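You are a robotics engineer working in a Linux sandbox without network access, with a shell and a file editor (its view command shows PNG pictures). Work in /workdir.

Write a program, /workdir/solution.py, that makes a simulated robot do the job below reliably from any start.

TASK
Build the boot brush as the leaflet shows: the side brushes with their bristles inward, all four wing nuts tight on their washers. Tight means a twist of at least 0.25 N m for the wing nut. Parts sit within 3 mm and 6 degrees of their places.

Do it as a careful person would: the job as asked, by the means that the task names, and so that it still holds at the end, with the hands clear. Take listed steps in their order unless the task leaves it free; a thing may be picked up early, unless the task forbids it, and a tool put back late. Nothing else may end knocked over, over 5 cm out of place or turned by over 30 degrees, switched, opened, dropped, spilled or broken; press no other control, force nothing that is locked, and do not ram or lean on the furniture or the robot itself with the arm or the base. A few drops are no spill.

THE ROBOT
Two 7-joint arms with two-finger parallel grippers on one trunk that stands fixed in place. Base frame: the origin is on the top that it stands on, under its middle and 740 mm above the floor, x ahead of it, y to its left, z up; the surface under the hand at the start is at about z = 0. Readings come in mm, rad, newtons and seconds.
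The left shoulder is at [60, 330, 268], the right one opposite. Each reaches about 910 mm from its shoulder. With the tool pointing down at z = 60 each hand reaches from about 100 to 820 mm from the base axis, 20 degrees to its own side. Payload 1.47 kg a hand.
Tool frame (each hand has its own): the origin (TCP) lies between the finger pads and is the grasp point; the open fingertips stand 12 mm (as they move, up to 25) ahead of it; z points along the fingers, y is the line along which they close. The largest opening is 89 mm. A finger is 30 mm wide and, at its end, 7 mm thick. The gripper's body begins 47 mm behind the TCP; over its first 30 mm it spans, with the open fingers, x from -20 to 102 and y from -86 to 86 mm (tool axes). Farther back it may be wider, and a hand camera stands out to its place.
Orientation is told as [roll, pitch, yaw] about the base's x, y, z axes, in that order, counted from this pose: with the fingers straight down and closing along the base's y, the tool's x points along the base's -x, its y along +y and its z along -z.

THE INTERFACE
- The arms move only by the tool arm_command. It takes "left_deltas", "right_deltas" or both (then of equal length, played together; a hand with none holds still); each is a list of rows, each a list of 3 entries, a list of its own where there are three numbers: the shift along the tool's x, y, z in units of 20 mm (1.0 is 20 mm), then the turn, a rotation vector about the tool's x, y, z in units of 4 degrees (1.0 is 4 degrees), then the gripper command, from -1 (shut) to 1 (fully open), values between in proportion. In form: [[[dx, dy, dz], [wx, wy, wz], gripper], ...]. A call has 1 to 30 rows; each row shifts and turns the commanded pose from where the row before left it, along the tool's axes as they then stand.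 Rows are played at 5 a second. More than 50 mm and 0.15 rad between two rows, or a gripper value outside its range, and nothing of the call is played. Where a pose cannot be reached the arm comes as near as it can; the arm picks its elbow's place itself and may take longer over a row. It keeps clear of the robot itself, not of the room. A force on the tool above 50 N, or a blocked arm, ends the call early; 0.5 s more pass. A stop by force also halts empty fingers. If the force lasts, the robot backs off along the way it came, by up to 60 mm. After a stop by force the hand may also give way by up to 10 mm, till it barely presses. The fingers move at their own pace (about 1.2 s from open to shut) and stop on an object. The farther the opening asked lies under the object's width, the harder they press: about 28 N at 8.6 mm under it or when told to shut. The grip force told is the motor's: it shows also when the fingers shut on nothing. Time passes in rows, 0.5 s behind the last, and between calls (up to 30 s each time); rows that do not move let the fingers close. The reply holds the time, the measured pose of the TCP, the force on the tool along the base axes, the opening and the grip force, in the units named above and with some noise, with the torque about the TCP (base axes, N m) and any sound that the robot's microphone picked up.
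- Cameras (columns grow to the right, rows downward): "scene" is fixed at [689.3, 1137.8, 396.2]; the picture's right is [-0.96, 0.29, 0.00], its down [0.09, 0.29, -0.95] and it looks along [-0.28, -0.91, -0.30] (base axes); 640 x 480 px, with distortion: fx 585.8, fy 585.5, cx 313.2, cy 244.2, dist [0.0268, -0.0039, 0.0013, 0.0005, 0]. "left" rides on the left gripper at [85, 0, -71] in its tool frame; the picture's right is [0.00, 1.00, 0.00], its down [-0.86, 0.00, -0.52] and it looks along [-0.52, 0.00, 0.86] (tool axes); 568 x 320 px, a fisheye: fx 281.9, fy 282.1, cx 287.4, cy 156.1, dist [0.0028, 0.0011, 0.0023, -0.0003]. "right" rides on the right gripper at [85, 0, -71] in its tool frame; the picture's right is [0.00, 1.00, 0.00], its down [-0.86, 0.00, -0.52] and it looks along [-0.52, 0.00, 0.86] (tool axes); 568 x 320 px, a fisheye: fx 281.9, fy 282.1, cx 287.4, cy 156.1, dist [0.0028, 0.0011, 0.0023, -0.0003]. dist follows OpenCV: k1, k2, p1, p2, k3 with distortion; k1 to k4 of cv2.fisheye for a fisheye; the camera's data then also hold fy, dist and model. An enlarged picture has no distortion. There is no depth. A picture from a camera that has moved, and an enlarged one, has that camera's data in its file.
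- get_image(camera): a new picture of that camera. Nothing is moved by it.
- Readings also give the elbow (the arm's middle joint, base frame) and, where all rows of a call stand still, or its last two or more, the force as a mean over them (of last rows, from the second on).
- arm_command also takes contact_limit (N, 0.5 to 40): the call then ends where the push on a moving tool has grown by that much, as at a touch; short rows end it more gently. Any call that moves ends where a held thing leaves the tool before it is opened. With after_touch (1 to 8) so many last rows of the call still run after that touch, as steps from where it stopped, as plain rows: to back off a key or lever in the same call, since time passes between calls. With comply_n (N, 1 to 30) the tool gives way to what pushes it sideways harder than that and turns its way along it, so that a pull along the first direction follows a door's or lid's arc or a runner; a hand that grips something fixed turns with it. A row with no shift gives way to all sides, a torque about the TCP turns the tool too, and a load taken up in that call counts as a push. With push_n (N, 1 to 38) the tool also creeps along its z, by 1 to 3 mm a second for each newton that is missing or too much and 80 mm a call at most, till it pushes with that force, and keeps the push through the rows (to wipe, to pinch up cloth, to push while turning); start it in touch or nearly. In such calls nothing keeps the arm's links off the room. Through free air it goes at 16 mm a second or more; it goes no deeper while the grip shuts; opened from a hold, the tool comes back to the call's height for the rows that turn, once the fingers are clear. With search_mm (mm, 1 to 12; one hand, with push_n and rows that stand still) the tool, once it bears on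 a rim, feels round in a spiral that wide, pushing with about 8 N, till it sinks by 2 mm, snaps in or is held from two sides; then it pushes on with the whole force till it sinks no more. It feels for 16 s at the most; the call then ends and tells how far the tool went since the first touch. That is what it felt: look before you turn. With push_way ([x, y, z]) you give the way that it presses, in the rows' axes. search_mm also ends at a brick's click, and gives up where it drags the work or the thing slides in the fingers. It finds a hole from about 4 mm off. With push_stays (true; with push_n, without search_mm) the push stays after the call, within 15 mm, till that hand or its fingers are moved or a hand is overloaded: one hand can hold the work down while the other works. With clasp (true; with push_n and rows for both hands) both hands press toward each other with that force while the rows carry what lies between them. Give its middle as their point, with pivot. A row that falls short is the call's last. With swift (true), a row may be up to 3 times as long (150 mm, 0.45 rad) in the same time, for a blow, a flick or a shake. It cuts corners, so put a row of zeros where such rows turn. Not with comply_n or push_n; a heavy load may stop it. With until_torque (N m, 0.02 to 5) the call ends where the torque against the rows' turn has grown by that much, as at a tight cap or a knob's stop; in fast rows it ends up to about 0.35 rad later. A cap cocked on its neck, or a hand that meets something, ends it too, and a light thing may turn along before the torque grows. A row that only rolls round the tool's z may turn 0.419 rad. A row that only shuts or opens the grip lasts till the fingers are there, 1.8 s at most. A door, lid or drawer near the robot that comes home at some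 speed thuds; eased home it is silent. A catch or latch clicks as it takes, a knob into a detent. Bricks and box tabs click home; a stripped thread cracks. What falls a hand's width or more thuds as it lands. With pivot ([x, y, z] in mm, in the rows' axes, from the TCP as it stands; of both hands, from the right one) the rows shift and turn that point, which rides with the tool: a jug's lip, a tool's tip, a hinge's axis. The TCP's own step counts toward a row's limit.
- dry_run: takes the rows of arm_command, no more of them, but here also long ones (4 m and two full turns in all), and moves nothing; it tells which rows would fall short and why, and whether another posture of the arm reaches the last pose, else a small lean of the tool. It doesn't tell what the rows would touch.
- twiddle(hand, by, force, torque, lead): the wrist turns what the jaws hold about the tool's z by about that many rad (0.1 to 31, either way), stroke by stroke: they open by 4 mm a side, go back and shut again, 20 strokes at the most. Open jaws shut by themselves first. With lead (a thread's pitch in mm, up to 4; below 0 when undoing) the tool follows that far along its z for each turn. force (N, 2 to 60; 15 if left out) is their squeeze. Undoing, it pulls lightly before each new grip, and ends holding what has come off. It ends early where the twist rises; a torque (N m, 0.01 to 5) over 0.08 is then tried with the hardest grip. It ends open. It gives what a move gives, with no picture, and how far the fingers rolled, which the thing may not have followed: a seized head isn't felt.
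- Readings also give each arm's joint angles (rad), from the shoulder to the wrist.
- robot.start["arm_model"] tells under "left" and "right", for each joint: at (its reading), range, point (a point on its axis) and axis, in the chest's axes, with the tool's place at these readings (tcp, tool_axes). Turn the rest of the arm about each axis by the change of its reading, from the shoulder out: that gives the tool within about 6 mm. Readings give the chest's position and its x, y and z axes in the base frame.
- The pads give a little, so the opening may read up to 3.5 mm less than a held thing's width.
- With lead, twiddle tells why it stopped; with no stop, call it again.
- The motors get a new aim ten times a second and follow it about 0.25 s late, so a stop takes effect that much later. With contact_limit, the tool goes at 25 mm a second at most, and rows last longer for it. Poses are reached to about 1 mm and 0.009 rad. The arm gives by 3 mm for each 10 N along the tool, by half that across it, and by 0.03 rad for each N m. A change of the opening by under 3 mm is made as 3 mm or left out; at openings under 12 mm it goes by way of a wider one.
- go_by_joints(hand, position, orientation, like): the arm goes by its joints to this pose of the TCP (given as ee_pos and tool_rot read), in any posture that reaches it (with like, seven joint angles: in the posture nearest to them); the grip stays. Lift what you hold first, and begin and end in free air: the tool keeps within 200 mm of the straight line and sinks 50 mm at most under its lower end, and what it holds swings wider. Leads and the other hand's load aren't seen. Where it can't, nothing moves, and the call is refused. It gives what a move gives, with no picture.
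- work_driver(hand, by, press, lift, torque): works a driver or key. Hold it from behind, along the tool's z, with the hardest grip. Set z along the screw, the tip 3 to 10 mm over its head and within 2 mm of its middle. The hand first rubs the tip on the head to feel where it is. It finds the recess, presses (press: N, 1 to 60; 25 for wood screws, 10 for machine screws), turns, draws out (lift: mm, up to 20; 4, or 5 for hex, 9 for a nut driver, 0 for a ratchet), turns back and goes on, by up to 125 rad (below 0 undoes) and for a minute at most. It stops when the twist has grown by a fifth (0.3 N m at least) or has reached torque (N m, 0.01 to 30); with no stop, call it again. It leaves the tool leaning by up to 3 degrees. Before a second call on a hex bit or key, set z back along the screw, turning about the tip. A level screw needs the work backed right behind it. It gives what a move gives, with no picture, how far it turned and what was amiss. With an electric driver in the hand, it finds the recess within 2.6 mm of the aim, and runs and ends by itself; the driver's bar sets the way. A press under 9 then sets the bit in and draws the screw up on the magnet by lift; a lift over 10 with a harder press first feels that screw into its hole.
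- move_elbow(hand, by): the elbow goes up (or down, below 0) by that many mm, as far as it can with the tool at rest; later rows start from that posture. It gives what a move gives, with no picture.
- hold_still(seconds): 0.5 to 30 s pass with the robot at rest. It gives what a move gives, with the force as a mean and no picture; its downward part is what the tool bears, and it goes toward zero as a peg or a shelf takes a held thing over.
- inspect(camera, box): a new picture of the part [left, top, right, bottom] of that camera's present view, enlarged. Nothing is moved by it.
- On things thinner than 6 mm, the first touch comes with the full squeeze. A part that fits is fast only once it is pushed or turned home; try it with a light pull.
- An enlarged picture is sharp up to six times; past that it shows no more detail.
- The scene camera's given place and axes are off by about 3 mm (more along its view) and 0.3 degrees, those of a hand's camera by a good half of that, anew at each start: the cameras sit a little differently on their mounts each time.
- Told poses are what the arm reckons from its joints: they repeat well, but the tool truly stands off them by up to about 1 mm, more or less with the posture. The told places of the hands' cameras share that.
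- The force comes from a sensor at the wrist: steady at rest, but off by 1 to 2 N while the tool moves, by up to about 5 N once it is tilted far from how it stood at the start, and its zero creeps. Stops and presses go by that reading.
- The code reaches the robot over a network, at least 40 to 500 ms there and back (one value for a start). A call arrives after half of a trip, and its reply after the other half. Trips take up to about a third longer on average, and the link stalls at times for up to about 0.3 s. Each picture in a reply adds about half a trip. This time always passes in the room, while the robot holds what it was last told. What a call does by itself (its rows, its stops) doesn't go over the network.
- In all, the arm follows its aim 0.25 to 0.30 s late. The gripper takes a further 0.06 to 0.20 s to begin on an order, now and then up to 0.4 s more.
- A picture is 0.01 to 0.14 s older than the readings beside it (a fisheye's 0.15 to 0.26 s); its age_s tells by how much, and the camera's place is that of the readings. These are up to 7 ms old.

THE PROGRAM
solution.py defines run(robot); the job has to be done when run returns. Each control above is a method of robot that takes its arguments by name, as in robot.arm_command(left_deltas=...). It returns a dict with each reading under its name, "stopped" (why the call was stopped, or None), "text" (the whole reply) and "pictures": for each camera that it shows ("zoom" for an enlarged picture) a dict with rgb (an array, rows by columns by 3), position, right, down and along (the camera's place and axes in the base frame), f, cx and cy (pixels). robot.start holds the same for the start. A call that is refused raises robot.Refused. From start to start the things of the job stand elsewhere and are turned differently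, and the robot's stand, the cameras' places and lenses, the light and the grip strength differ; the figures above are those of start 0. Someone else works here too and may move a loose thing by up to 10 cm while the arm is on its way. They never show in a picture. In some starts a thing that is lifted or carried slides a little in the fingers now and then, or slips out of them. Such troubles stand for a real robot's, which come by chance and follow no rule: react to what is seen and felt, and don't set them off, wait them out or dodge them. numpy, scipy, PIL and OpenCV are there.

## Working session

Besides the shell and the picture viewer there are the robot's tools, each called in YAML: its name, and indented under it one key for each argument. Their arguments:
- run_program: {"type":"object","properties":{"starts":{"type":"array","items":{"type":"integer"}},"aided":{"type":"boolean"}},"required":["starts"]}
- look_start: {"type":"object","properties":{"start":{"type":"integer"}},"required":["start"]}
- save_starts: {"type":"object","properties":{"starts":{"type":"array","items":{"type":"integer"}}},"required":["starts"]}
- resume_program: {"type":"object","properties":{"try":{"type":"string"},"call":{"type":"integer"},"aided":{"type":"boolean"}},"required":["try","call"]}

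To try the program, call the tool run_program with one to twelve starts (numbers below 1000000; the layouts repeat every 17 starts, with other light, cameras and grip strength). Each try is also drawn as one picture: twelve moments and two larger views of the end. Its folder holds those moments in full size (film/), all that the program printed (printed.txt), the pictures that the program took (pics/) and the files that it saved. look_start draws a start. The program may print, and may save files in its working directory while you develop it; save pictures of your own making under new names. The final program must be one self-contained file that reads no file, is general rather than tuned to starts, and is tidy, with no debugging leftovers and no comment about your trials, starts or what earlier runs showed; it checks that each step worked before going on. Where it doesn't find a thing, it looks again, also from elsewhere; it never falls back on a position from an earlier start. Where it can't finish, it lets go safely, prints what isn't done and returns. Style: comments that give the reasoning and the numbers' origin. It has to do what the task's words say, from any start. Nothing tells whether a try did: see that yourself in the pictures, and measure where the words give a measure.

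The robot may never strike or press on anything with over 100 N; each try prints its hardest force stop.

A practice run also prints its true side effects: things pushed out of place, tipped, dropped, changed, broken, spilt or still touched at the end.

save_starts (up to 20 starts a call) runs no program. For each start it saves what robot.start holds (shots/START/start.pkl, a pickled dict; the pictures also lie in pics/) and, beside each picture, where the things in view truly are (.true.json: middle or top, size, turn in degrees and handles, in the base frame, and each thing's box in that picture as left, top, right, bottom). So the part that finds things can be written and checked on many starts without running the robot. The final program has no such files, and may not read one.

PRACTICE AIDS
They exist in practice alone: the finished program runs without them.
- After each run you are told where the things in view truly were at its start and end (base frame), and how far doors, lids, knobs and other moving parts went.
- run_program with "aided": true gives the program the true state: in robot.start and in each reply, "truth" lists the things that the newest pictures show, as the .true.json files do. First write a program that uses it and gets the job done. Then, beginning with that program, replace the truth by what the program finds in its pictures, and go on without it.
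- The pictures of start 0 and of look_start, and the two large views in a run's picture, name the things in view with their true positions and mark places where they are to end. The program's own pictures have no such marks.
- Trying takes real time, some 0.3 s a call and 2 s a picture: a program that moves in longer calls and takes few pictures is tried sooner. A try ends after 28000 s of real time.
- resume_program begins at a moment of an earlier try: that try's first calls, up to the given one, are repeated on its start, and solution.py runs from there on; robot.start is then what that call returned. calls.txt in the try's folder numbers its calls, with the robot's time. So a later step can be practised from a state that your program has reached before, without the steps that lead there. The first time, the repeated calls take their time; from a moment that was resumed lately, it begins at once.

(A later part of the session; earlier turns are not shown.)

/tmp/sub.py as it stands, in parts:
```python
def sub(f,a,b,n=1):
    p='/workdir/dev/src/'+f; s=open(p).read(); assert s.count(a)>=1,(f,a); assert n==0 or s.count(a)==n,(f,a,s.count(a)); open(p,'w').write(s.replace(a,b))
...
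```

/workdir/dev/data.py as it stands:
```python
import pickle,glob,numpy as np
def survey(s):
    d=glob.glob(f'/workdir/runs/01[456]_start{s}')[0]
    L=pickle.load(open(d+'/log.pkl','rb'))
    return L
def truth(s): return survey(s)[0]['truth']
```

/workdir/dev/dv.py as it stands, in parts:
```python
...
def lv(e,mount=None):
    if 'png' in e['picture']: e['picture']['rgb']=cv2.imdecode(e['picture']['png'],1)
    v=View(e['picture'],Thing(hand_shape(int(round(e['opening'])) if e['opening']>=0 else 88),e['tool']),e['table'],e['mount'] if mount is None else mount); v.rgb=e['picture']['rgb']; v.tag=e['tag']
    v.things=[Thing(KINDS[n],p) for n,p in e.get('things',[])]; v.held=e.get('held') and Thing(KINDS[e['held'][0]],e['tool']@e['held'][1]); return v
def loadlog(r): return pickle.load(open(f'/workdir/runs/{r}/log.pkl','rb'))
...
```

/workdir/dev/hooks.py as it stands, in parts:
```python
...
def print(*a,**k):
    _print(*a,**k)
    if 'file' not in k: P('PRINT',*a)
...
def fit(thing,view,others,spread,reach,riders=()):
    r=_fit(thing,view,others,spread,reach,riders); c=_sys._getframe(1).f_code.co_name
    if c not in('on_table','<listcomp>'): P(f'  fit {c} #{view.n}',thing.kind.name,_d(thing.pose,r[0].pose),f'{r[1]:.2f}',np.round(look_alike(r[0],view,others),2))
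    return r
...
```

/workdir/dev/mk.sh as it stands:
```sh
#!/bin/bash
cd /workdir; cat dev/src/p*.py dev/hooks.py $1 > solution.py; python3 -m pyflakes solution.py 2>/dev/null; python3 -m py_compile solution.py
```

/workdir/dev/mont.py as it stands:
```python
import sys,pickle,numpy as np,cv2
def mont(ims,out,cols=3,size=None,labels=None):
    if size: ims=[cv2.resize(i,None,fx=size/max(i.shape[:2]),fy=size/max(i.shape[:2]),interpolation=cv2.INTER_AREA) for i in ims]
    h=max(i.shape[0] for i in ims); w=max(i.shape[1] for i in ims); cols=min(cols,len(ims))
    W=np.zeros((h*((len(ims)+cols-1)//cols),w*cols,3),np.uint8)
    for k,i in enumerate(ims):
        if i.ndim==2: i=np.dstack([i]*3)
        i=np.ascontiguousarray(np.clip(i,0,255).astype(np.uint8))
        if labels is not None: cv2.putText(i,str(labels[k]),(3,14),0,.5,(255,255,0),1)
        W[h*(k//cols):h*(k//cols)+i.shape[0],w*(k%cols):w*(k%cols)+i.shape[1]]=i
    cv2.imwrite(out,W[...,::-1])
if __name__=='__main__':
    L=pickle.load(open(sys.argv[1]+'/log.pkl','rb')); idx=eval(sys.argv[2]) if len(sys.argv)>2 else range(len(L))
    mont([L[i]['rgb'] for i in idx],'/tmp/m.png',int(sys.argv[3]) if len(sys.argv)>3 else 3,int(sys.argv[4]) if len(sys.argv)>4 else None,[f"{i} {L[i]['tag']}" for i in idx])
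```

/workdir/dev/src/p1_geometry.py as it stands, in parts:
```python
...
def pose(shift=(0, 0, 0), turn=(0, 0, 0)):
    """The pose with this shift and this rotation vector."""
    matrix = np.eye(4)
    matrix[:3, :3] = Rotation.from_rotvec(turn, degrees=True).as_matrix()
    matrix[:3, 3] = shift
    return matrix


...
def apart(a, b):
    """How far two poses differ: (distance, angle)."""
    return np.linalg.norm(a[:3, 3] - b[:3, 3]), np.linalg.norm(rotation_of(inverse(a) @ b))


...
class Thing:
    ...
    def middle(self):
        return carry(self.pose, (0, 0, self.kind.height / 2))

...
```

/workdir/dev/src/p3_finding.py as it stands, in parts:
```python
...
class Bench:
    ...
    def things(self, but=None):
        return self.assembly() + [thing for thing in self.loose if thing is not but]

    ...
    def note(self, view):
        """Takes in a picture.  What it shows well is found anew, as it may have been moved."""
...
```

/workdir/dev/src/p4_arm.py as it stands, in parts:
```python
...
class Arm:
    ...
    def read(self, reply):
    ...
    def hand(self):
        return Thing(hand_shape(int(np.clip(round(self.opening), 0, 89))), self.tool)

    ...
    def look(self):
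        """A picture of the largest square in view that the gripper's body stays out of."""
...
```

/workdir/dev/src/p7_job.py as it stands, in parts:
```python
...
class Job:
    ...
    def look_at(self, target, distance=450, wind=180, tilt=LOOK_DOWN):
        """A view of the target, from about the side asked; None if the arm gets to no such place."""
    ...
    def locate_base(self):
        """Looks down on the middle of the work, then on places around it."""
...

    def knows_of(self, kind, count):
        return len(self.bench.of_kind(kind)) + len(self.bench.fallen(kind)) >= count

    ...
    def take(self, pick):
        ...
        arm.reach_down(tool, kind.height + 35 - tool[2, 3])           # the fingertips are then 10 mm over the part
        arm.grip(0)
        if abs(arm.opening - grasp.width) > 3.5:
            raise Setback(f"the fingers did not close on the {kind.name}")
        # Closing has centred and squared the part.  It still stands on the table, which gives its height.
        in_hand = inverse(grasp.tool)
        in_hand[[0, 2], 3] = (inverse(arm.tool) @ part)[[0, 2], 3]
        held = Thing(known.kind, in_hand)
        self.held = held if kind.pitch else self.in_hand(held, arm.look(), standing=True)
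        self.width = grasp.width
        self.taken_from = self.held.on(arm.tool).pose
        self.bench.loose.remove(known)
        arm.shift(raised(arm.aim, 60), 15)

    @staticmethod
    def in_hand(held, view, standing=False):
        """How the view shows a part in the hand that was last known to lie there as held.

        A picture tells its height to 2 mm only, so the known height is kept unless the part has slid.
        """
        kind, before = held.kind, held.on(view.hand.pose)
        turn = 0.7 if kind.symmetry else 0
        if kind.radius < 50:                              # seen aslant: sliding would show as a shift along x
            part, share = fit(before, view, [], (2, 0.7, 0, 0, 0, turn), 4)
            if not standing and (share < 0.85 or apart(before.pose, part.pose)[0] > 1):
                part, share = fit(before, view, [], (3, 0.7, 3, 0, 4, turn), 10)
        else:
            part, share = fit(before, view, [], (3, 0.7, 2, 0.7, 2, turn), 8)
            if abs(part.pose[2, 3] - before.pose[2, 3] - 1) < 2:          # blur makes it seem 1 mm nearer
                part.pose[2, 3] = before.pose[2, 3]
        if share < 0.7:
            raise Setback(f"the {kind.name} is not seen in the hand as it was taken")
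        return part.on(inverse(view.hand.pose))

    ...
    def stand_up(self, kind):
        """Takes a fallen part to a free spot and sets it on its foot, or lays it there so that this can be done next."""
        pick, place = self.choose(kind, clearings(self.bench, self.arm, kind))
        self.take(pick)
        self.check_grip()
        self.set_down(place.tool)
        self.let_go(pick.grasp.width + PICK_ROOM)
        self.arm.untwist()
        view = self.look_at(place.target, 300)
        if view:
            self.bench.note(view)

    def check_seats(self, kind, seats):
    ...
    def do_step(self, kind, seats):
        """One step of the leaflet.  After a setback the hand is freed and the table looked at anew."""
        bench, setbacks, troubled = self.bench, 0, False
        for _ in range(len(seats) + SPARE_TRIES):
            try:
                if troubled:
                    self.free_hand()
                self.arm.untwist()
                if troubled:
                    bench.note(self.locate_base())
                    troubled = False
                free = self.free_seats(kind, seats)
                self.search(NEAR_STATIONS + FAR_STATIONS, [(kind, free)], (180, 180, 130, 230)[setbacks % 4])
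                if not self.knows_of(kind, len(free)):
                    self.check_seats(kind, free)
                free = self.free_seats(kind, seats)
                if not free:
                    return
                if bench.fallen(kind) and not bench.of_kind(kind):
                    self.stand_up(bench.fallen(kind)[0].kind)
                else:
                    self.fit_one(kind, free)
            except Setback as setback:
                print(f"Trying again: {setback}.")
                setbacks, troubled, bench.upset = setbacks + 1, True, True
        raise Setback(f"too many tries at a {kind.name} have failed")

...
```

```bash
cd /workdir && cat /tmp/sub.py && cp -r dev/src dev/src_v3 && cat > /tmp/e.py <<'E'
exec(open('/tmp/sub.py').read())
f='/workdir/dev/src/p7_job.py'
sub(f,'''        self.held = held if kind.pitch else self.in_hand(held, arm.look(), standing=True)''',
'''        self.held = held if kind.pitch else self.in_hand(held, arm.look(), self.bench.things(but=known))''')
sub(f,'''    def in_hand(held, view, standing=False):
        """How the view shows a part in the hand that was last known to lie there as held.

        A picture''','''    def in_hand(held, view, neighbours=()):
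        """How the view shows a part in the hand that was last known to lie there as held.

        neighbours: what may hide some of it, while it still stands on the table.
        A picture''')
sub(f,'''            part, share = fit(before, view, [], (2, 0.7, 0, 0, 0, turn), 4)
            if not standing and (''','''            part, share = fit(before, view, neighbours, (2, 0.7, 0, 0, 0, turn), 4)
            if not neighbours and (''')
sub(f,'''fit(before, view, [], (3, 0.7, 2, 0.7, 2, turn), 8)''','''fit(before, view, neighbours, (3, 0.7, 2, 0.7, 2, turn), 8)''')
sub(f,'''    def knows_of(self, kind, count):''','''    def review(self, spot, distance=450):
        """Looks down on a spot of the table and takes in what is there now."""
        view = self.look_at(spot, distance)
        if view:
            self.bench.note(view)

    def knows_of(self, kind, count):''')
sub(f,'''        view = self.look_at(place.target, 300)
        if view:
            self.bench.note(view)
''','''        self.review(place.target, 300)
''')
sub(f,'''                    bench.note(self.locate_base())
                    troubled = False''','''                    bench.note(self.locate_base())
                    if self.failed:
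                        self.review(self.failed[-1].target.middle)
                    troubled = False''')
E
python3 /tmp/e.py && cat > /tmp/v.py <<'E'
exec(open('/workdir/dev/dv.py').read())
# the in-hand check with neighbours, on every close view taken right after a grip
for r in sorted(glob.glob('/workdir/runs/031_*')):
    L=loadlog(r.split('/')[-1]); out=[]
    for i,e in enumerate(L[:-1]):
        if e['tag']=='take' and L[i-1]['tag']=='take' and e['opening']<60:
            v=lv(e); t=min(v.things[1:],key=lambda t:np.linalg.norm(t.middle[:2]-v.hand.pose[:2,3]))
            others=[o for o in v.things if o is not t]; k=t.kind; turn=.7 if k.symmetry else 0
            sp,re=((2,.7,0,0,0,turn),4) if k.radius<50 else ((3,.7,2,.7,2,turn),8)
            a=fit(t,v,[],sp,re); b=fit(t,v,others,sp,re)
            d=apart(a[0].pose,b[0].pose)[0]
            if min(a[1],b[1])<.85 or d>.5: out.append((i,k.name,round(a[1],2),round(b[1],2),round(d,1)))
    print(r[-7:],out)
E
python3 /tmp/v.py
```

```text
def sub(f,a,b,n=1):
    p='/workdir/dev/src/'+f; s=open(p).read(); assert s.count(a)>=1,(f,a); assert n==0 or s.count(a)==n,(f,a,s.count(a)); open(p,'w').write(s.replace(a,b))
def between(f,a,b,new):
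    p='/workdir/dev/src/'+f; s=open(p).read(); i=s.index(a); j=s.index(b,i) if b else len(s); open(p,'w').write(s[:i]+new+s[j:])Traceback (most recent call last):
  File "/tmp/e.py", line 3, in <module>
    sub(f,'''        self.held = held if kind.pitch else self.in_hand(held, arm.look(), standing=True)''',
    ~~~^^^^^^^^^^^^^^^^^^^^^^^^^^^^^^^^^^^^^^^^^^^^^^^^^^^^^^^^^^^^^^^^^^^^^^^^^^^^^^^^^^^^^^^^^^^^^^^^^^^
    '''        self.held = held if kind.pitch else self.in_hand(held, arm.look(), self.bench.things(but=known))''')
    ^^^^^^^^^^^^^^^^^^^^^^^^^^^^^^^^^^^^^^^^^^^^^^^^^^^^^^^^^^^^^^^^^^^^^^^^^^^^^^^^^^^^^^^^^^^^^^^^^^^^^^^^^^^^^^^
  File "<string>", line 2, in sub
FileNotFoundError: [Errno 2] No such file or directory: '/workdir/dev/src//workdir/dev/src/p7_job.py'
```

```bash
cd /workdir && sed -i "s#f='/workdir/dev/src/p7_job.py'#f='p7_job.py'#" /tmp/e.py && python3 /tmp/e.py && cat > /tmp/v.py <<'E'
exec(open('/workdir/dev/dv.py').read())
# the in-hand check with neighbours, on every close view taken right after a grip
for r in sorted(glob.glob('/workdir/runs/031_*')):
    L=loadlog(r.split('/')[-1]); out=[]
    for i,e in enumerate(L[:-1]):
        if e['tag']=='take' and L[i-1]['tag']=='take' and e['opening']<60:
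            v=lv(e); t=min(v.things[1:],key=lambda t:np.linalg.norm(t.middle[:2]-v.hand.pose[:2,3]))
            others=[o for o in v.things if o is not t]; k=t.kind; turn=.7 if k.symmetry else 0
            sp,re=((2,.7,0,0,0,turn),4) if k.radius<50 else ((3,.7,2,.7,2,turn),8)
            a=fit(t,v,[],sp,re); b=fit(t,v,others,sp,re)
            d=apart(a[0].pose,b[0].pose)[0]
            if min(a[1],b[1])<.85 or d>.5: out.append((i,k.name,round(a[1],2),round(b[1],2),round(d,1)))
    print(r[-7:],out)
E
python3 /tmp/v.py; diff dev/src/p7_job.py dev/src_v3/p7_job.py
```

```text
start29 []
start31 []
start43 []
start44 []
start47 [(41, 'spacer', 0.67, 1.0, np.float64(0.0))]
start49 [(42, 'spacer', 0.68, 0.68, np.float64(0.0))]
start50 [(44, 'side brush', 0.8, 0.8, np.float64(0.0))]
start52 [(37, 'spacer', 0.8, 0.8, np.float64(0.0))]
62,67d61
<     def review(self, spot, distance=450):
<         """Looks down on a spot of the table and takes in what is there now."""
<         view = self.look_at(spot, distance)
<         if view:
<             self.bench.note(view)
< 
143c137
<         self.held = held if kind.pitch else self.in_hand(held, arm.look(), self.bench.things(but=known))
---
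>         self.held = held if kind.pitch else self.in_hand(held, arm.look(), standing=True)
150c144
<     def in_hand(held, view, neighbours=()):
---
>     def in_hand(held, view, standing=False):
153d146
<         neighbours: what may hide some of it, while it still stands on the table.
159,160c152,153
<             part, share = fit(before, view, neighbours, (2, 0.7, 0, 0, 0, turn), 4)
<             if not neighbours and (share < 0.85 or apart(before.pose, part.pose)[0] > 1):
---
>             part, share = fit(before, view, [], (2, 0.7, 0, 0, 0, turn), 4)
>             if not standing and (share < 0.85 or apart(before.pose, part.pose)[0] > 1):
163c156
<             part, share = fit(before, view, neighbours, (3, 0.7, 2, 0.7, 2, turn), 8)
---
>             part, share = fit(before, view, [], (3, 0.7, 2, 0.7, 2, turn), 8)
310c303,305
<         self.review(place.target, 300)
---
>         view = self.look_at(place.target, 300)
>         if view:
>             self.bench.note(view)
346,347d340
<                     if self.failed:
<                         self.review(self.failed[-1].target.middle)
```

```bash
cd /workdir && dev/mk.sh && wc -l solution.py
```

```text
1713 solution.py
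```

run_program:
  starts: [51,53,54,55,56,57,58,59,62,63,65,66]

```text
start 51: the program ran to its end; ended at 1903 s after 996 calls; force stops 0; side effects: none; picture: runs/032_start51/film.png
truly, at the start (base frame, mm): boot brush base middle [407.0, 230.0, 66.0], turned -135.0 degrees; sole brush middle [540.0, 398.0, 22.0], turned -136.0 degrees; mud scraper middle [571.0, 452.0, 20.0], turned -132.0 degrees; side brush middle [701.0, 326.0, 25.0], turned 46.0 degrees; sole brush middle [249.0, 109.0, 22.0], turned -129.0 degrees; mud scraper middle [117.0, 125.0, 20.0], turned -133.0 degrees; side brush middle [317.0, -91.0, 25.0], turned 41.0 degrees; green spacer middle [587.0, 189.0, 18.0], turned -129.0 degrees; thick washer middle [506.0, 547.0, 4.0], turned -132.0 degrees; green spacer middle [626.0, 331.0, 18.0], turned -157.0 degrees; thick washer middle [606.0, 528.0, 4.0], turned -127.0 degrees; green spacer middle [435.0, 40.0, 18.0], turned -122.0 degrees; thick washer middle [107.0, 50.0, 4.0], turned -125.0 degrees; green spacer middle [281.0, -5.0, 18.0], turned -111.0 degrees; thick washer middle [145.0, 172.0, 4.0], turned -157.0 degrees; wing nut middle [708.0, 455.0, 11.0], turned -122.0 degrees
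truly, at the end (base frame, mm): boot brush base middle [407.0, 230.0, 66.0], turned -135.0 degrees; sole brush middle [382.0, 205.0, 44.0], turned -135.0 degrees; mud scraper middle [337.0, 159.0, 42.0], turned -135.0 degrees; side brush middle [462.0, 176.0, 83.0], turned 45.0 degrees; sole brush middle [433.0, 255.0, 44.0], turned -135.0 degrees; mud scraper middle [478.0, 300.0, 42.0], turned 45.0 degrees; side brush middle [351.0, 285.0, 83.0], turned -135.0 degrees; green spacer middle [539.0, 232.0, 40.0], turned -175.0 degrees; thick washer middle [274.0, 229.0, 112.0], turned 168.0 degrees; green spacer middle [405.0, 98.0, 40.0], turned -151.0 degrees; thick washer middle [405.0, 97.0, 112.0], turned -174.0 degrees; green spacer middle [275.0, 228.0, 40.0], turned -135.0 degrees; thick washer middle [540.0, 231.0, 112.0], turned -80.0 degrees; green spacer middle [408.0, 362.0, 40.0], turned -25.0 degrees; thick washer middle [408.0, 363.0, 112.0], turned -64.0 degrees; wing nut middle [539.0, 232.0, 127.0], turned -104.0 degrees
Trying again: the arm stopped in row 4 (left hand): the held thing left the tool; the commanded pose is now the measured one.
The boot brush is built and its wing nuts are tight.

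start 53: the program ran to its end; ended at 1707 s after 987 calls; force stops 0; side effects: none; picture: runs/032_start53/film.png
truly, at the start (base frame, mm): boot brush base middle [386.0, 257.0, 66.0], turned -142.0 degrees; sole brush middle [507.0, 426.0, 22.0], turned -133.0 degrees; mud scraper middle [573.0, 465.0, 20.0], turned -133.0 degrees; side brush middle [717.0, 356.0, 25.0], turned 43.0 degrees; sole brush middle [242.0, 111.0, 22.0], turned -143.0 degrees; mud scraper middle [160.0, 83.0, 20.0], turned -132.0 degrees; side brush middle [332.0, -87.0, 25.0], turned 41.0 degrees; green spacer middle [562.0, 184.0, 18.0], turned -131.0 degrees; thick washer middle [460.0, 540.0, 4.0], turned -100.0 degrees; green spacer middle [622.0, 347.0, 18.0], turned -156.0 degrees; thick washer middle [584.0, 537.0, 4.0], turned -102.0 degrees; green spacer middle [434.0, 45.0, 18.0], turned -137.0 degrees; thick washer middle [55.0, 90.0, 4.0], turned -164.0 degrees; green spacer middle [282.0, -36.0, 18.0], turned -123.0 degrees; thick washer middle [149.0, 172.0, 4.0], turned -162.0 degrees; wing nut middle [669.0, 485.0, 11.0], turned -133.0 degrees
truly, at the end (base frame, mm): boot brush base middle [386.0, 257.0, 66.0], turned -142.0 degrees; sole brush middle [358.0, 235.0, 44.0], turned -142.0 degrees; mud scraper middle [465.0, 318.0, 42.0], turned -142.0 degrees; side brush middle [435.0, 196.0, 83.0], turned 38.0 degrees; sole brush middle [415.0, 279.0, 44.0], turned -142.0 degrees; mud scraper middle [308.0, 195.0, 42.0], turned -142.0 degrees; side brush middle [338.0, 317.0, 83.0], turned -142.0 degrees; green spacer middle [369.0, 126.0, 40.0], turned -157.0 degrees; thick washer middle [369.0, 126.0, 112.0], turned -166.0 degrees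; green spacer middle [518.0, 243.0, 40.0], turned -177.0 degrees; thick washer middle [404.0, 388.0, 112.0], turned -94.0 degrees; green spacer middle [404.0, 388.0, 40.0], turned -60.0 degrees; thick washer middle [255.0, 270.0, 112.0], turned -110.0 degrees; green spacer middle [254.0, 270.0, 40.0], turned -128.0 degrees; thick washer middle [518.0, 243.0, 112.0], turned -140.0 degrees; wing nut middle [518.0, 243.0, 127.0], turned -103.0 degrees
Trying again: the fingers did not close on the scraper.
The boot brush is built and its wing nuts are tight.

start 54: the program ran to its end; ended at 1798 s after 1102 calls; force stops 0; side effects: none; picture: runs/032_start54/film.png
truly, at the start (base frame, mm): boot brush base middle [407.0, 230.0, 66.0], turned -135.0 degrees; sole brush middle [501.0, 408.0, 22.0], turned -141.0 degrees; mud scraper middle [528.0, 499.0, 20.0], turned -124.0 degrees; side brush middle [690.0, 314.0, 25.0], turned 45.0 degrees; sole brush middle [240.0, 109.0, 22.0], turned -142.0 degrees; mud scraper middle [187.0, 48.0, 20.0], turned -135.0 degrees; side brush middle [288.0, -78.0, 25.0], turned 46.0 degrees; green spacer middle [588.0, 333.0, 18.0], turned -137.0 degrees; thick washer middle [489.0, 597.0, 4.0], turned -131.0 degrees; green spacer middle [609.0, 366.0, 18.0], turned -136.0 degrees; thick washer middle [571.0, 545.0, 4.0], turned -130.0 degrees; green spacer middle [338.0, 59.0, 18.0], turned -147.0 degrees; thick washer middle [124.0, 184.0, 4.0], turned -138.0 degrees; green spacer middle [413.0, 34.0, 18.0], turned -132.0 degrees; thick washer middle [97.0, 17.0, 4.0], turned -130.0 degrees; wing nut middle [601.0, 432.0, 11.0], turned -142.0 degrees
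truly, at the end (base frame, mm): boot brush base middle [407.0, 230.0, 66.0], turned -135.0 degrees; sole brush middle [381.0, 204.0, 44.0], turned -135.0 degrees; mud scraper middle [478.0, 301.0, 42.0], turned -135.0 degrees; side brush middle [462.0, 176.0, 83.0], turned 45.0 degrees; sole brush middle [432.0, 256.0, 44.0], turned -135.0 degrees; mud scraper middle [337.0, 159.0, 42.0], turned -135.0 degrees; side brush middle [352.0, 286.0, 83.0], turned -135.0 degrees; green spacer middle [408.0, 362.0, 40.0], turned -93.0 degrees; thick washer middle [405.0, 97.0, 112.0], turned 169.0 degrees; green spacer middle [538.0, 232.0, 40.0], turned 131.0 degrees; thick washer middle [274.0, 229.0, 112.0], turned 170.0 degrees; green spacer middle [274.0, 228.0, 40.0], turned -149.0 degrees; thick washer middle [408.0, 363.0, 112.0], turned -46.0 degrees; green spacer middle [405.0, 98.0, 40.0], turned -132.0 degrees; thick washer middle [539.0, 232.0, 112.0], turned -139.0 degrees; wing nut middle [409.0, 362.0, 127.0], turned -87.0 degrees
Trying again: the fingers met something on their way down.
Trying again: the washer is no longer where it was.
Trying again: the arm stopped in row 13 (left hand): the held thing left the tool; the commanded pose is now the measured one.
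The boot brush is built and its wing nuts are tight.

start 55: the program ran to its end; ended at 1686 s after 1033 calls; force stops 0; side effects: none; picture: runs/032_start55/film.png
truly, at the start (base frame, mm): boot brush base middle [383.0, 227.0, 66.0], turned -134.0 degrees; sole brush middle [471.0, 430.0, 22.0], turned -114.0 degrees; mud scraper middle [568.0, 449.0, 20.0], turned -134.0 degrees; side brush middle [731.0, 261.0, 25.0], turned 19.0 degrees; sole brush middle [238.0, 114.0, 22.0], turned -136.0 degrees; mud scraper middle [186.0, 64.0, 20.0], turned -132.0 degrees; side brush middle [357.0, -43.0, 25.0], turned 39.0 degrees; green spacer middle [592.0, 271.0, 18.0], turned -159.0 degrees; thick washer middle [575.0, 580.0, 4.0], turned -113.0 degrees; green spacer middle [648.0, 389.0, 18.0], turned -152.0 degrees; thick washer middle [645.0, 515.0, 4.0], turned -160.0 degrees; green spacer middle [313.0, 47.0, 18.0], turned -132.0 degrees; thick washer middle [137.0, 219.0, 4.0], turned -129.0 degrees; green spacer middle [257.0, -6.0, 18.0], turned -135.0 degrees; thick washer middle [92.0, 64.0, 4.0], turned -107.0 degrees; wing nut middle [654.0, 462.0, 11.0], turned -120.0 degrees
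truly, at the end (base frame, mm): boot brush base middle [383.0, 227.0, 66.0], turned -134.0 degrees; sole brush middle [358.0, 201.0, 44.0], turned -134.0 degrees; mud scraper middle [313.0, 155.0, 42.0], turned -134.0 degrees; side brush middle [437.0, 173.0, 83.0], turned 46.0 degrees; sole brush middle [408.0, 253.0, 44.0], turned -134.0 degrees; mud scraper middle [452.0, 299.0, 42.0], turned -134.0 degrees; side brush middle [327.0, 282.0, 83.0], turned -134.0 degrees; green spacer middle [384.0, 360.0, 40.0], turned -110.0 degrees; thick washer middle [250.0, 224.0, 112.0], turned -174.0 degrees; green spacer middle [515.0, 230.0, 40.0], turned 172.0 degrees; thick washer middle [382.0, 95.0, 112.0], turned -159.0 degrees; green spacer middle [382.0, 95.0, 40.0], turned -117.0 degrees; thick washer middle [383.0, 360.0, 112.0], turned -40.0 degrees; green spacer middle [250.0, 223.0, 40.0], turned -119.0 degrees; thick washer middle [515.0, 230.0, 112.0], turned -46.0 degrees; wing nut middle [382.0, 95.0, 127.0], turned -123.0 degrees
The boot brush is built and its wing nuts are tight.

start 56: the program ran to its end; ended at 1823 s after 989 calls; force stops 0; side effects: none; picture: runs/032_start56/film.png
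truly, at the start (base frame, mm): boot brush base middle [389.0, 248.0, 66.0], turned -140.0 degrees; sole brush middle [498.0, 421.0, 22.0], turned -134.0 degrees; mud scraper middle [569.0, 449.0, 20.0], turned -130.0 degrees; side brush middle [724.0, 301.0, 25.0], turned 38.0 degrees; sole brush middle [203.0, 141.0, 22.0], turned -139.0 degrees; mud scraper middle [190.0, 66.0, 20.0], turned -137.0 degrees; side brush middle [321.0, -72.0, 25.0], turned 51.0 degrees; green spacer middle [593.0, 326.0, 18.0], turned -131.0 degrees; thick washer middle [570.0, 559.0, 4.0], turned -131.0 degrees; green spacer middle [633.0, 364.0, 18.0], turned -156.0 degrees; thick washer middle [611.0, 510.0, 4.0], turned -118.0 degrees; green spacer middle [502.0, 54.0, 18.0], turned -169.0 degrees; thick washer middle [97.0, 127.0, 4.0], turned -111.0 degrees; green spacer middle [309.0, 78.0, 18.0], turned -108.0 degrees; thick washer middle [116.0, 39.0, 4.0], turned -156.0 degrees; wing nut middle [683.0, 495.0, 11.0], turned -158.0 degrees
truly, at the end (base frame, mm): boot brush base middle [389.0, 248.0, 66.0], turned -141.0 degrees; sole brush middle [361.0, 224.0, 44.0], turned -141.0 degrees; mud scraper middle [466.0, 311.0, 42.0], turned -141.0 degrees; side brush middle [439.0, 188.0, 83.0], turned 39.0 degrees; sole brush middle [417.0, 270.0, 44.0], turned -141.0 degrees; mud scraper middle [312.0, 183.0, 42.0], turned -140.0 degrees; side brush middle [339.0, 307.0, 83.0], turned -141.0 degrees; green spacer middle [404.0, 379.0, 40.0], turned -108.0 degrees; thick washer middle [404.0, 379.0, 112.0], turned -136.0 degrees; green spacer middle [257.0, 258.0, 40.0], turned 152.0 degrees; thick washer middle [374.0, 116.0, 112.0], turned -170.0 degrees; green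 spacer middle [521.0, 237.0, 40.0], turned 162.0 degrees; thick washer middle [522.0, 236.0, 112.0], turned -72.0 degrees; green spacer middle [375.0, 116.0, 40.0], turned -147.0 degrees; thick washer middle [257.0, 259.0, 112.0], turned -117.0 degrees; wing nut middle [374.0, 116.0, 127.0], turned -127.0 degrees
Trying again: the fingers did not close on the sole brush.
The boot brush is built and its wing nuts are tight.

start 57: the program ran to its end; ended at 1694 s after 996 calls; force stops 0; side effects: none; picture: runs/032_start57/film.png
truly, at the start (base frame, mm): boot brush base middle [373.0, 255.0, 66.0], turned -131.0 degrees; sole brush middle [504.0, 412.0, 22.0], turned -140.0 degrees; mud scraper middle [541.0, 484.0, 20.0], turned -137.0 degrees; side brush middle [734.0, 287.0, 25.0], turned 37.0 degrees; sole brush middle [237.0, 111.0, 22.0], turned -130.0 degrees; mud scraper middle [156.0, 90.0, 20.0], turned -135.0 degrees; side brush middle [375.0, -28.0, 25.0], turned 52.0 degrees; green spacer middle [559.0, 221.0, 18.0], turned -119.0 degrees; thick washer middle [463.0, 580.0, 4.0], turned -148.0 degrees; green spacer middle [626.0, 301.0, 18.0], turned -145.0 degrees; thick washer middle [531.0, 558.0, 4.0], turned -118.0 degrees; green spacer middle [341.0, 43.0, 18.0], turned -140.0 degrees; thick washer middle [45.0, 121.0, 4.0], turned -112.0 degrees; green spacer middle [299.0, 23.0, 18.0], turned -127.0 degrees; thick washer middle [157.0, -34.0, 4.0], turned -130.0 degrees; wing nut middle [657.0, 439.0, 11.0], turned -150.0 degrees
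truly, at the end (base frame, mm): boot brush base middle [373.0, 255.0, 66.0], turned -131.0 degrees; sole brush middle [350.0, 228.0, 44.0], turned -131.0 degrees; mud scraper middle [308.0, 179.0, 42.0], turned -131.0 degrees; side brush middle [432.0, 204.0, 83.0], turned 49.0 degrees; sole brush middle [397.0, 282.0, 44.0], turned -131.0 degrees; mud scraper middle [439.0, 331.0, 42.0], turned -131.0 degrees; side brush middle [314.0, 306.0, 83.0], turned -131.0 degrees; green spacer middle [366.0, 387.0, 40.0], turned -66.0 degrees; thick washer middle [380.0, 123.0, 112.0], turned 156.0 degrees; green spacer middle [505.0, 266.0, 40.0], turned 175.0 degrees; thick washer middle [240.0, 244.0, 112.0], turned -174.0 degrees; green spacer middle [380.0, 123.0, 40.0], turned 179.0 degrees; thick washer middle [365.0, 388.0, 112.0], turned 11.0 degrees; green spacer middle [241.0, 243.0, 40.0], turned -113.0 degrees; thick washer middle [505.0, 266.0, 112.0], turned -141.0 degrees; wing nut middle [241.0, 243.0, 127.0], turned -121.0 degrees
The boot brush is built and its wing nuts are tight.

start 58: the program ran to its end; ended at 1919 s after 1018 calls; force stops 0; side effects: none; picture: runs/032_start58/film.png
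truly, at the start (base frame, mm): boot brush base middle [382.0, 247.0, 66.0], turned -135.0 degrees; sole brush middle [517.0, 390.0, 22.0], turned -146.0 degrees; mud scraper middle [543.0, 475.0, 20.0], turned -130.0 degrees; side brush middle [673.0, 306.0, 25.0], turned 47.0 degrees; sole brush middle [223.0, 131.0, 22.0], turned -126.0 degrees; mud scraper middle [159.0, 80.0, 20.0], turned -137.0 degrees; side brush middle [337.0, -38.0, 25.0], turned 44.0 degrees; green spacer middle [592.0, 318.0, 18.0], turned -127.0 degrees; thick washer middle [497.0, 571.0, 4.0], turned -121.0 degrees; green spacer middle [638.0, 382.0, 18.0], turned -144.0 degrees; thick washer middle [613.0, 520.0, 4.0], turned -141.0 degrees; green spacer middle [433.0, 97.0, 18.0], turned -150.0 degrees; thick washer middle [79.0, 86.0, 4.0], turned -129.0 degrees; green spacer middle [267.0, 32.0, 18.0], turned -132.0 degrees; thick washer middle [188.0, -11.0, 4.0], turned -140.0 degrees; wing nut middle [675.0, 460.0, 11.0], turned -142.0 degrees
truly, at the end (base frame, mm): boot brush base middle [382.0, 247.0, 66.0], turned -135.0 degrees; sole brush middle [357.0, 222.0, 44.0], turned -135.0 degrees; mud scraper middle [312.0, 177.0, 42.0], turned -135.0 degrees; side brush middle [437.0, 192.0, 83.0], turned 45.0 degrees; sole brush middle [407.0, 272.0, 44.0], turned -135.0 degrees; mud scraper middle [453.0, 317.0, 42.0], turned -135.0 degrees; side brush middle [327.0, 302.0, 83.0], turned -135.0 degrees; green spacer middle [514.0, 248.0, 40.0], turned -150.0 degrees; thick washer middle [249.0, 246.0, 112.0], turned 179.0 degrees; green spacer middle [379.0, 114.0, 40.0], turned 172.0 degrees; thick washer middle [380.0, 114.0, 112.0], turned 174.0 degrees; green spacer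 middle [249.0, 246.0, 40.0], turned -35.0 degrees; thick washer middle [515.0, 248.0, 112.0], turned -69.0 degrees; green spacer middle [385.0, 379.0, 40.0], turned -31.0 degrees; thick washer middle [385.0, 380.0, 112.0], turned -36.0 degrees; wing nut middle [385.0, 379.0, 127.0], turned -86.0 degrees
Trying again: the fingers did not close on the wing nut.
The boot brush is built and its wing nuts are tight.

start 59: the program ran to its end; ended at 1966 s after 1162 calls; force stops 0; side effects: none; picture: runs/032_start59/film.png
truly, at the start (base frame, mm): boot brush base middle [390.0, 255.0, 66.0], turned -131.0 degrees; sole brush middle [502.0, 422.0, 22.0], turned -128.0 degrees; mud scraper middle [569.0, 463.0, 20.0], turned -141.0 degrees; side brush middle [690.0, 314.0, 25.0], turned 45.0 degrees; sole brush middle [237.0, 117.0, 22.0], turned -143.0 degrees; mud scraper middle [185.0, 51.0, 20.0], turned -136.0 degrees; side brush middle [301.0, -63.0, 25.0], turned 45.0 degrees; green spacer middle [570.0, 352.0, 18.0], turned -134.0 degrees; thick washer middle [598.0, 570.0, 4.0], turned -166.0 degrees; green spacer middle [644.0, 371.0, 18.0], turned -158.0 degrees; thick washer middle [608.0, 330.0, 4.0], turned -112.0 degrees; green spacer middle [309.0, 50.0, 18.0], turned -128.0 degrees; thick washer middle [143.0, 184.0, 4.0], turned -115.0 degrees; green spacer middle [283.0, 7.0, 18.0], turned -135.0 degrees; thick washer middle [70.0, 79.0, 4.0], turned -160.0 degrees; wing nut middle [683.0, 497.0, 11.0], turned -115.0 degrees
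truly, at the end (base frame, mm): boot brush base middle [390.0, 255.0, 66.0], turned -131.0 degrees; sole brush middle [366.0, 228.0, 44.0], turned -131.0 degrees; mud scraper middle [456.0, 330.0, 42.0], turned 49.0 degrees; side brush middle [448.0, 204.0, 83.0], turned 49.0 degrees; sole brush middle [414.0, 282.0, 44.0], turned -131.0 degrees; mud scraper middle [324.0, 179.0, 42.0], turned -131.0 degrees; side brush middle [331.0, 306.0, 83.0], turned -131.0 degrees; green spacer middle [522.0, 265.0, 40.0], turned -175.0 degrees; thick washer middle [396.0, 123.0, 112.0], turned 137.0 degrees; green spacer middle [396.0, 123.0, 40.0], turned 144.0 degrees; thick washer middle [522.0, 265.0, 112.0], turned -136.0 degrees; green spacer middle [383.0, 387.0, 40.0], turned 4.0 degrees; thick washer middle [383.0, 388.0, 112.0], turned -21.0 degrees; green spacer middle [257.0, 245.0, 40.0], turned -124.0 degrees; thick washer middle [257.0, 245.0, 112.0], turned -98.0 degrees; wing nut middle [522.0, 266.0, 127.0], turned -100.0 degrees
Trying again: the arm stopped in row 5 (left hand): the held thing left the tool; the commanded pose is now the measured one.
Trying again: the fingers did not close on the scraper.
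Trying again: the arm stopped in row 5 (left hand): the held thing left the tool; the commanded pose is now the measured one.
Trying again: the arm stopped in row 6 (left hand): the held thing left the tool; the commanded pose is now the measured one.
Trying again: the arm stopped in row 4 (left hand): the held thing left the tool; the commanded pose is now the measured one.
The boot brush is built and its wing nuts are tight.

start 62: the program ran to its end; ended at 1971 s after 1022 calls; force stops 0; side effects: none; picture: runs/032_start62/film.png
truly, at the start (base frame, mm): boot brush base middle [394.0, 241.0, 66.0], turned -136.0 degrees; sole brush middle [517.0, 392.0, 22.0], turned -144.0 degrees; mud scraper middle [554.0, 466.0, 20.0], turned -140.0 degrees; side brush middle [634.0, 219.0, 25.0], turned 48.0 degrees; sole brush middle [196.0, 142.0, 22.0], turned -132.0 degrees; mud scraper middle [146.0, 100.0, 20.0], turned -137.0 degrees; side brush middle [388.0, -27.0, 25.0], turned 39.0 degrees; green spacer middle [597.0, 321.0, 18.0], turned -153.0 degrees; thick washer middle [542.0, 575.0, 4.0], turned -141.0 degrees; green spacer middle [643.0, 387.0, 18.0], turned -143.0 degrees; thick washer middle [461.0, 517.0, 4.0], turned -127.0 degrees; green spacer middle [321.0, 35.0, 18.0], turned -132.0 degrees; thick washer middle [122.0, 217.0, 4.0], turned -124.0 degrees; green spacer middle [282.0, -12.0, 18.0], turned -106.0 degrees; thick washer middle [128.0, 0.0, 4.0], turned -138.0 degrees; wing nut middle [728.0, 366.0, 11.0], turned -134.0 degrees
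truly, at the end (base frame, mm): boot brush base middle [394.0, 241.0, 66.0], turned -136.0 degrees; sole brush middle [369.0, 216.0, 44.0], turned -136.0 degrees; mud scraper middle [323.0, 171.0, 42.0], turned -135.0 degrees; side brush middle [449.0, 186.0, 83.0], turned 44.0 degrees; sole brush middle [421.0, 267.0, 44.0], turned -136.0 degrees; mud scraper middle [466.0, 311.0, 42.0], turned -135.0 degrees; side brush middle [340.0, 297.0, 83.0], turned -136.0 degrees; green spacer middle [391.0, 109.0, 40.0], turned 172.0 degrees; thick washer middle [391.0, 109.0, 112.0], turned 157.0 degrees; green spacer middle [399.0, 373.0, 40.0], turned -97.0 degrees; thick washer middle [262.0, 241.0, 112.0], turned 172.0 degrees; green spacer middle [262.0, 240.0, 40.0], turned -128.0 degrees; thick washer middle [398.0, 374.0, 112.0], turned -36.0 degrees; green spacer middle [527.0, 242.0, 40.0], turned -108.0 degrees; thick washer middle [527.0, 241.0, 112.0], turned -123.0 degrees; wing nut middle [262.0, 240.0, 127.0], turned -115.0 degrees
The boot brush is built and its wing nuts are tight.

start 63: the program ran to its end; ended at 1853 s after 1076 calls; force stops 0; side effects: none; picture: runs/032_start63/film.png
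truly, at the start (base frame, mm): boot brush base middle [395.0, 249.0, 66.0], turned -139.0 degrees; sole brush middle [507.0, 423.0, 22.0], turned -130.0 degrees; mud scraper middle [586.0, 449.0, 20.0], turned -136.0 degrees; side brush middle [690.0, 314.0, 25.0], turned 45.0 degrees; sole brush middle [194.0, 167.0, 22.0], turned -139.0 degrees; mud scraper middle [184.0, 62.0, 20.0], turned -137.0 degrees; side brush middle [372.0, -86.0, 25.0], turned 72.0 degrees; green spacer middle [595.0, 202.0, 18.0], turned -101.0 degrees; thick washer middle [494.0, 554.0, 4.0], turned -116.0 degrees; green spacer middle [607.0, 341.0, 18.0], turned -115.0 degrees; thick washer middle [625.0, 509.0, 4.0], turned -146.0 degrees; green spacer middle [284.0, 73.0, 18.0], turned -162.0 degrees; thick washer middle [70.0, 165.0, 4.0], turned -105.0 degrees; green spacer middle [319.0, 42.0, 18.0], turned -107.0 degrees; thick washer middle [102.0, 20.0, 4.0], turned -138.0 degrees; wing nut middle [691.0, 467.0, 11.0], turned -145.0 degrees
truly, at the end (base frame, mm): boot brush base middle [395.0, 249.0, 66.0], turned -139.0 degrees; sole brush middle [368.0, 225.0, 44.0], turned -139.0 degrees; mud scraper middle [320.0, 183.0, 42.0], turned -139.0 degrees; side brush middle [446.0, 191.0, 83.0], turned 41.0 degrees; sole brush middle [422.0, 273.0, 44.0], turned -140.0 degrees; mud scraper middle [471.0, 314.0, 42.0], turned -139.0 degrees; side brush middle [344.0, 308.0, 83.0], turned -139.0 degrees; green spacer middle [526.0, 241.0, 40.0], turned -162.0 degrees; thick washer middle [262.0, 258.0, 112.0], turned 180.0 degrees; green spacer middle [407.0, 381.0, 40.0], turned -64.0 degrees; thick washer middle [383.0, 117.0, 112.0], turned 165.0 degrees; green spacer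 middle [263.0, 257.0, 40.0], turned -155.0 degrees; thick washer middle [527.0, 240.0, 112.0], turned -50.0 degrees; green spacer middle [383.0, 117.0, 40.0], turned -107.0 degrees; thick washer middle [407.0, 381.0, 112.0], turned -66.0 degrees; wing nut middle [407.0, 381.0, 127.0], turned -84.0 degrees
The boot brush is built and its wing nuts are tight.

start 65: the program ran to its end; ended at 1640 s after 1033 calls; force stops 0; side effects: none; picture: runs/032_start65/film.png
truly, at the start (base frame, mm): boot brush base middle [383.0, 257.0, 66.0], turned -136.0 degrees; sole brush middle [464.0, 461.0, 22.0], turned -136.0 degrees; mud scraper middle [562.0, 461.0, 20.0], turned -129.0 degrees; side brush middle [679.0, 314.0, 25.0], turned 45.0 degrees; sole brush middle [204.0, 167.0, 22.0], turned -144.0 degrees; mud scraper middle [178.0, 76.0, 20.0], turned -132.0 degrees; side brush middle [382.0, 10.0, 25.0], turned 43.0 degrees; green spacer middle [552.0, 376.0, 18.0], turned -130.0 degrees; thick washer middle [507.0, 602.0, 4.0], turned -150.0 degrees; green spacer middle [613.0, 336.0, 18.0], turned -118.0 degrees; thick washer middle [600.0, 520.0, 4.0], turned -108.0 degrees; green spacer middle [257.0, 74.0, 18.0], turned -121.0 degrees; thick washer middle [41.0, 123.0, 4.0], turned -128.0 degrees; green spacer middle [284.0, 107.0, 18.0], turned -123.0 degrees; thick washer middle [285.0, 28.0, 4.0], turned -144.0 degrees; wing nut middle [721.0, 450.0, 11.0], turned -143.0 degrees
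truly, at the end (base frame, mm): boot brush base middle [383.0, 257.0, 66.0], turned -136.0 degrees; sole brush middle [357.0, 232.0, 44.0], turned -136.0 degrees; mud scraper middle [311.0, 188.0, 42.0], turned -136.0 degrees; side brush middle [436.0, 201.0, 83.0], turned 44.0 degrees; sole brush middle [409.0, 282.0, 44.0], turned -136.0 degrees; mud scraper middle [455.0, 327.0, 42.0], turned -136.0 degrees; side brush middle [329.0, 314.0, 83.0], turned -136.0 degrees; green spacer middle [377.0, 125.0, 40.0], turned -177.0 degrees; thick washer middle [387.0, 389.0, 112.0], turned -151.0 degrees; green spacer middle [515.0, 256.0, 40.0], turned -144.0 degrees; thick washer middle [378.0, 125.0, 112.0], turned -155.0 degrees; green spacer middle [388.0, 388.0, 40.0], turned 12.0 degrees; thick washer middle [515.0, 255.0, 112.0], turned -69.0 degrees; green spacer middle [250.0, 257.0, 40.0], turned -119.0 degrees; thick washer middle [250.0, 258.0, 112.0], turned -115.0 degrees; wing nut middle [388.0, 389.0, 127.0], turned -82.0 degrees
Trying again: the fingers did not close on the sole brush.
The boot brush is built and its wing nuts are tight.

start 66: the program ran to its end; ended at 1885 s after 1118 calls; force stops 0; side effects: none; picture: runs/032_start66/film.png
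truly, at the start (base frame, mm): boot brush base middle [396.0, 259.0, 66.0], turned -131.0 degrees; sole brush middle [474.0, 446.0, 22.0], turned -138.0 degrees; mud scraper middle [574.0, 443.0, 20.0], turned -142.0 degrees; side brush middle [608.0, 235.0, 25.0], turned 43.0 degrees; sole brush middle [214.0, 140.0, 22.0], turned -130.0 degrees; mud scraper middle [193.0, 64.0, 20.0], turned -136.0 degrees; side brush middle [299.0, -70.0, 25.0], turned 44.0 degrees; green spacer middle [571.0, 335.0, 18.0], turned -126.0 degrees; thick washer middle [456.0, 547.0, 4.0], turned -128.0 degrees; green spacer middle [628.0, 343.0, 18.0], turned -141.0 degrees; thick washer middle [500.0, 509.0, 4.0], turned -96.0 degrees; green spacer middle [406.0, 41.0, 18.0], turned -140.0 degrees; thick washer middle [102.0, 172.0, 4.0], turned -148.0 degrees; green spacer middle [312.0, 25.0, 18.0], turned -150.0 degrees; thick washer middle [125.0, 69.0, 4.0], turned -134.0 degrees; wing nut middle [551.0, 379.0, 11.0], turned -149.0 degrees
truly, at the end (base frame, mm): boot brush base middle [395.0, 259.0, 66.0], turned -131.0 degrees; sole brush middle [372.0, 232.0, 44.0], turned -131.0 degrees; mud scraper middle [461.0, 335.0, 42.0], turned -131.0 degrees; side brush middle [454.0, 209.0, 83.0], turned 49.0 degrees; sole brush middle [420.0, 286.0, 44.0], turned -131.0 degrees; mud scraper middle [330.0, 183.0, 42.0], turned -131.0 degrees; side brush middle [336.0, 310.0, 83.0], turned -131.0 degrees; green spacer middle [402.0, 127.0, 40.0], turned -165.0 degrees; thick washer middle [402.0, 126.0, 112.0], turned 177.0 degrees; green spacer middle [389.0, 391.0, 40.0], turned -72.0 degrees; thick washer middle [263.0, 249.0, 112.0], turned -137.0 degrees; green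 spacer middle [527.0, 269.0, 40.0], turned -152.0 degrees; thick washer middle [389.0, 392.0, 112.0], turned -38.0 degrees; green spacer middle [263.0, 248.0, 40.0], turned -115.0 degrees; thick washer middle [528.0, 269.0, 112.0], turned -86.0 degrees; wing nut middle [527.0, 270.0, 127.0], turned -96.0 degrees
Trying again: the arm stopped in row 5 (left hand): the held thing left the tool; the commanded pose is now the measured one.
Trying again: the arm stopped in row 4 (left hand): the held thing left the tool; the commanded pose is now the measured one.
Trying again: the arm stopped in row 6 (left hand): the held thing left the tool; the commanded pose is now the measured one.
The boot brush is built and its wing nuts are tight.
```

```bash
cd /workdir; ls runs/032_start54; cat runs/032_start54/printed.txt | cut -c1-200; for d in runs/032_*; do awk -v d=$d '/=====/{k=$4" "$5} /left the tool/ && /stop:/{print d, $1,$2, k, $0 ~ /thud/ ? "THUD":"", $7} /slipped out/{print d,$1,$2,k,"SLIPPED"} /is not seen in the hand/{print d,$1,$2,k,"notseen"} /=====/ && /fallen/{print d,$0}' $d/trace.txt; done | cut -c1-200; grep -h "stop:" runs/032_*/trace.txt | sed 's/^[^s]*stop: *//; s/row [0-9]*//' | cut -c1-160 | sort | uniq -c | sort -rn | head -20; grep -c JOINTS runs/032_*/trace.txt
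```

```text
calls.txt
film
film.png
log.pkl
pics
printed.txt
solution.py
trace.txt
Trying again: the fingers met something on their way down.
Trying again: the washer is no longer where it was.
Trying again: the arm stopped in row 13 (left hand): the held thing left the tool; the commanded pose is now the measured one.
The boot brush is built and its wing nuts are tight.
runs/032_start51 [58 117s] sole brush  4
runs/032_start54 [608 924s] wing nut THUD 13
runs/032_start54 [970 1560s] ===== fallen wing nut pick [339. -12.  28.] wind 180 tilt -39 worth 10.0 g [10.86 -0.   28.4 ] 4.875 90 seat [506.61 690.97  -0.  ] wind 100 worth 11.4
runs/032_start59 [89 153s] sole brush  5
runs/032_start59 [210 354s] scraper pick  5
runs/032_start59 [413 681s] side brush THUD 6
runs/032_start59 [528 871s] side brush  4
runs/032_start66 [331 510s] side brush  5
runs/032_start66 [403 644s] side brush THUD 4
runs/032_start66 [951 1562s] wing nut  6
runs/032_start66 [964 1583s] ===== fallen wing nut pick [116.  -9.  25.] wind 146 tilt -0 worth 10.0 g [-9.   0.  24.8] 30.0 90 seat [494.89 639.03  -0.  ] wind 244 worth 11.8
runs/032_start66 [988 1638s] ===== fallen wing nut pick [497. 628.  28.] wind 244 tilt 39 worth 10.0 g [10.79  0.   28.32] 4.875 90 seat [614.89 519.03  -0.  ] wind 102 worth 11.2
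      1 [999 1934s]    stop: stopped in  (left hand): the torque grew by the amount asked; th []
      1 [996 1696s]    stop: stopped in  (left hand): the force on the tool changed by as much []
      1 [989 1876s]    stop: stopped in  (left hand): the torque grew by the amount asked; th []
      1 [986 1605s]    stop: stopped in  (left hand): the force on the tool changed by as muc []
      1 [978 1628s]    stop: stopped in  (left hand): the force on the tool changed by as muc []
      1 [975 1869s]    stop: stopped in  (left hand): the torque grew by the amount asked; th []
      1 [975 1665s]    stop: stopped in  (left hand): the torque grew by the amount asked; th []
      1 [972 1615s]    stop: stopped in  (left hand): the force on the tool changed by as much []
      1 [970 1794s]    stop: stopped in  (left hand): the torque grew by the amount asked; th []
      1 [97 193s]    stop: stopped in  (left hand): the force on the tool changed by as much []
      1 [968 1680s]    stop: stopped in  (left hand): the torque grew by the amount asked; th []
      1 [955 1540s]    stop: stopped in  (left hand): the force on the tool changed by as much []
      1 [952 1490s]    stop: stopped in  (left hand): the force on the tool changed by as much []
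      1 [951 1562s]    stop: stopped in  (left hand): the held thing left the tool; the comman []
      1 [946 1530s]    stop: stopped in  (left hand): the torque grew by the amount asked; th []
      1 [942 1613s]    stop: stopped in  (left hand): the torque grew by the amount asked; th []
      1 [931 1738s]    stop: stopped in  (left hand): the force on the tool changed by as much []
      1 [923 1543s]    stop: stopped in  (left hand): the torque grew by the amount asked; th []
      1 [920 1736s]    stop: stopped in  (left hand): the force on the tool changed by as much []
      1 [916 1537s]    stop: stopped in  (left hand): the force on the tool changed by as much []
runs/032_start51/trace.txt:0
runs/032_start53/trace.txt:0
runs/032_start54/trace.txt:2
runs/032_start55/trace.txt:0
runs/032_start56/trace.txt:1
runs/032_start57/trace.txt:0
runs/032_start58/trace.txt:0
runs/032_start59/trace.txt:1
runs/032_start62/trace.txt:0
runs/032_start63/trace.txt:0
runs/032_start65/trace.txt:0
runs/032_start66/trace.txt:0
```

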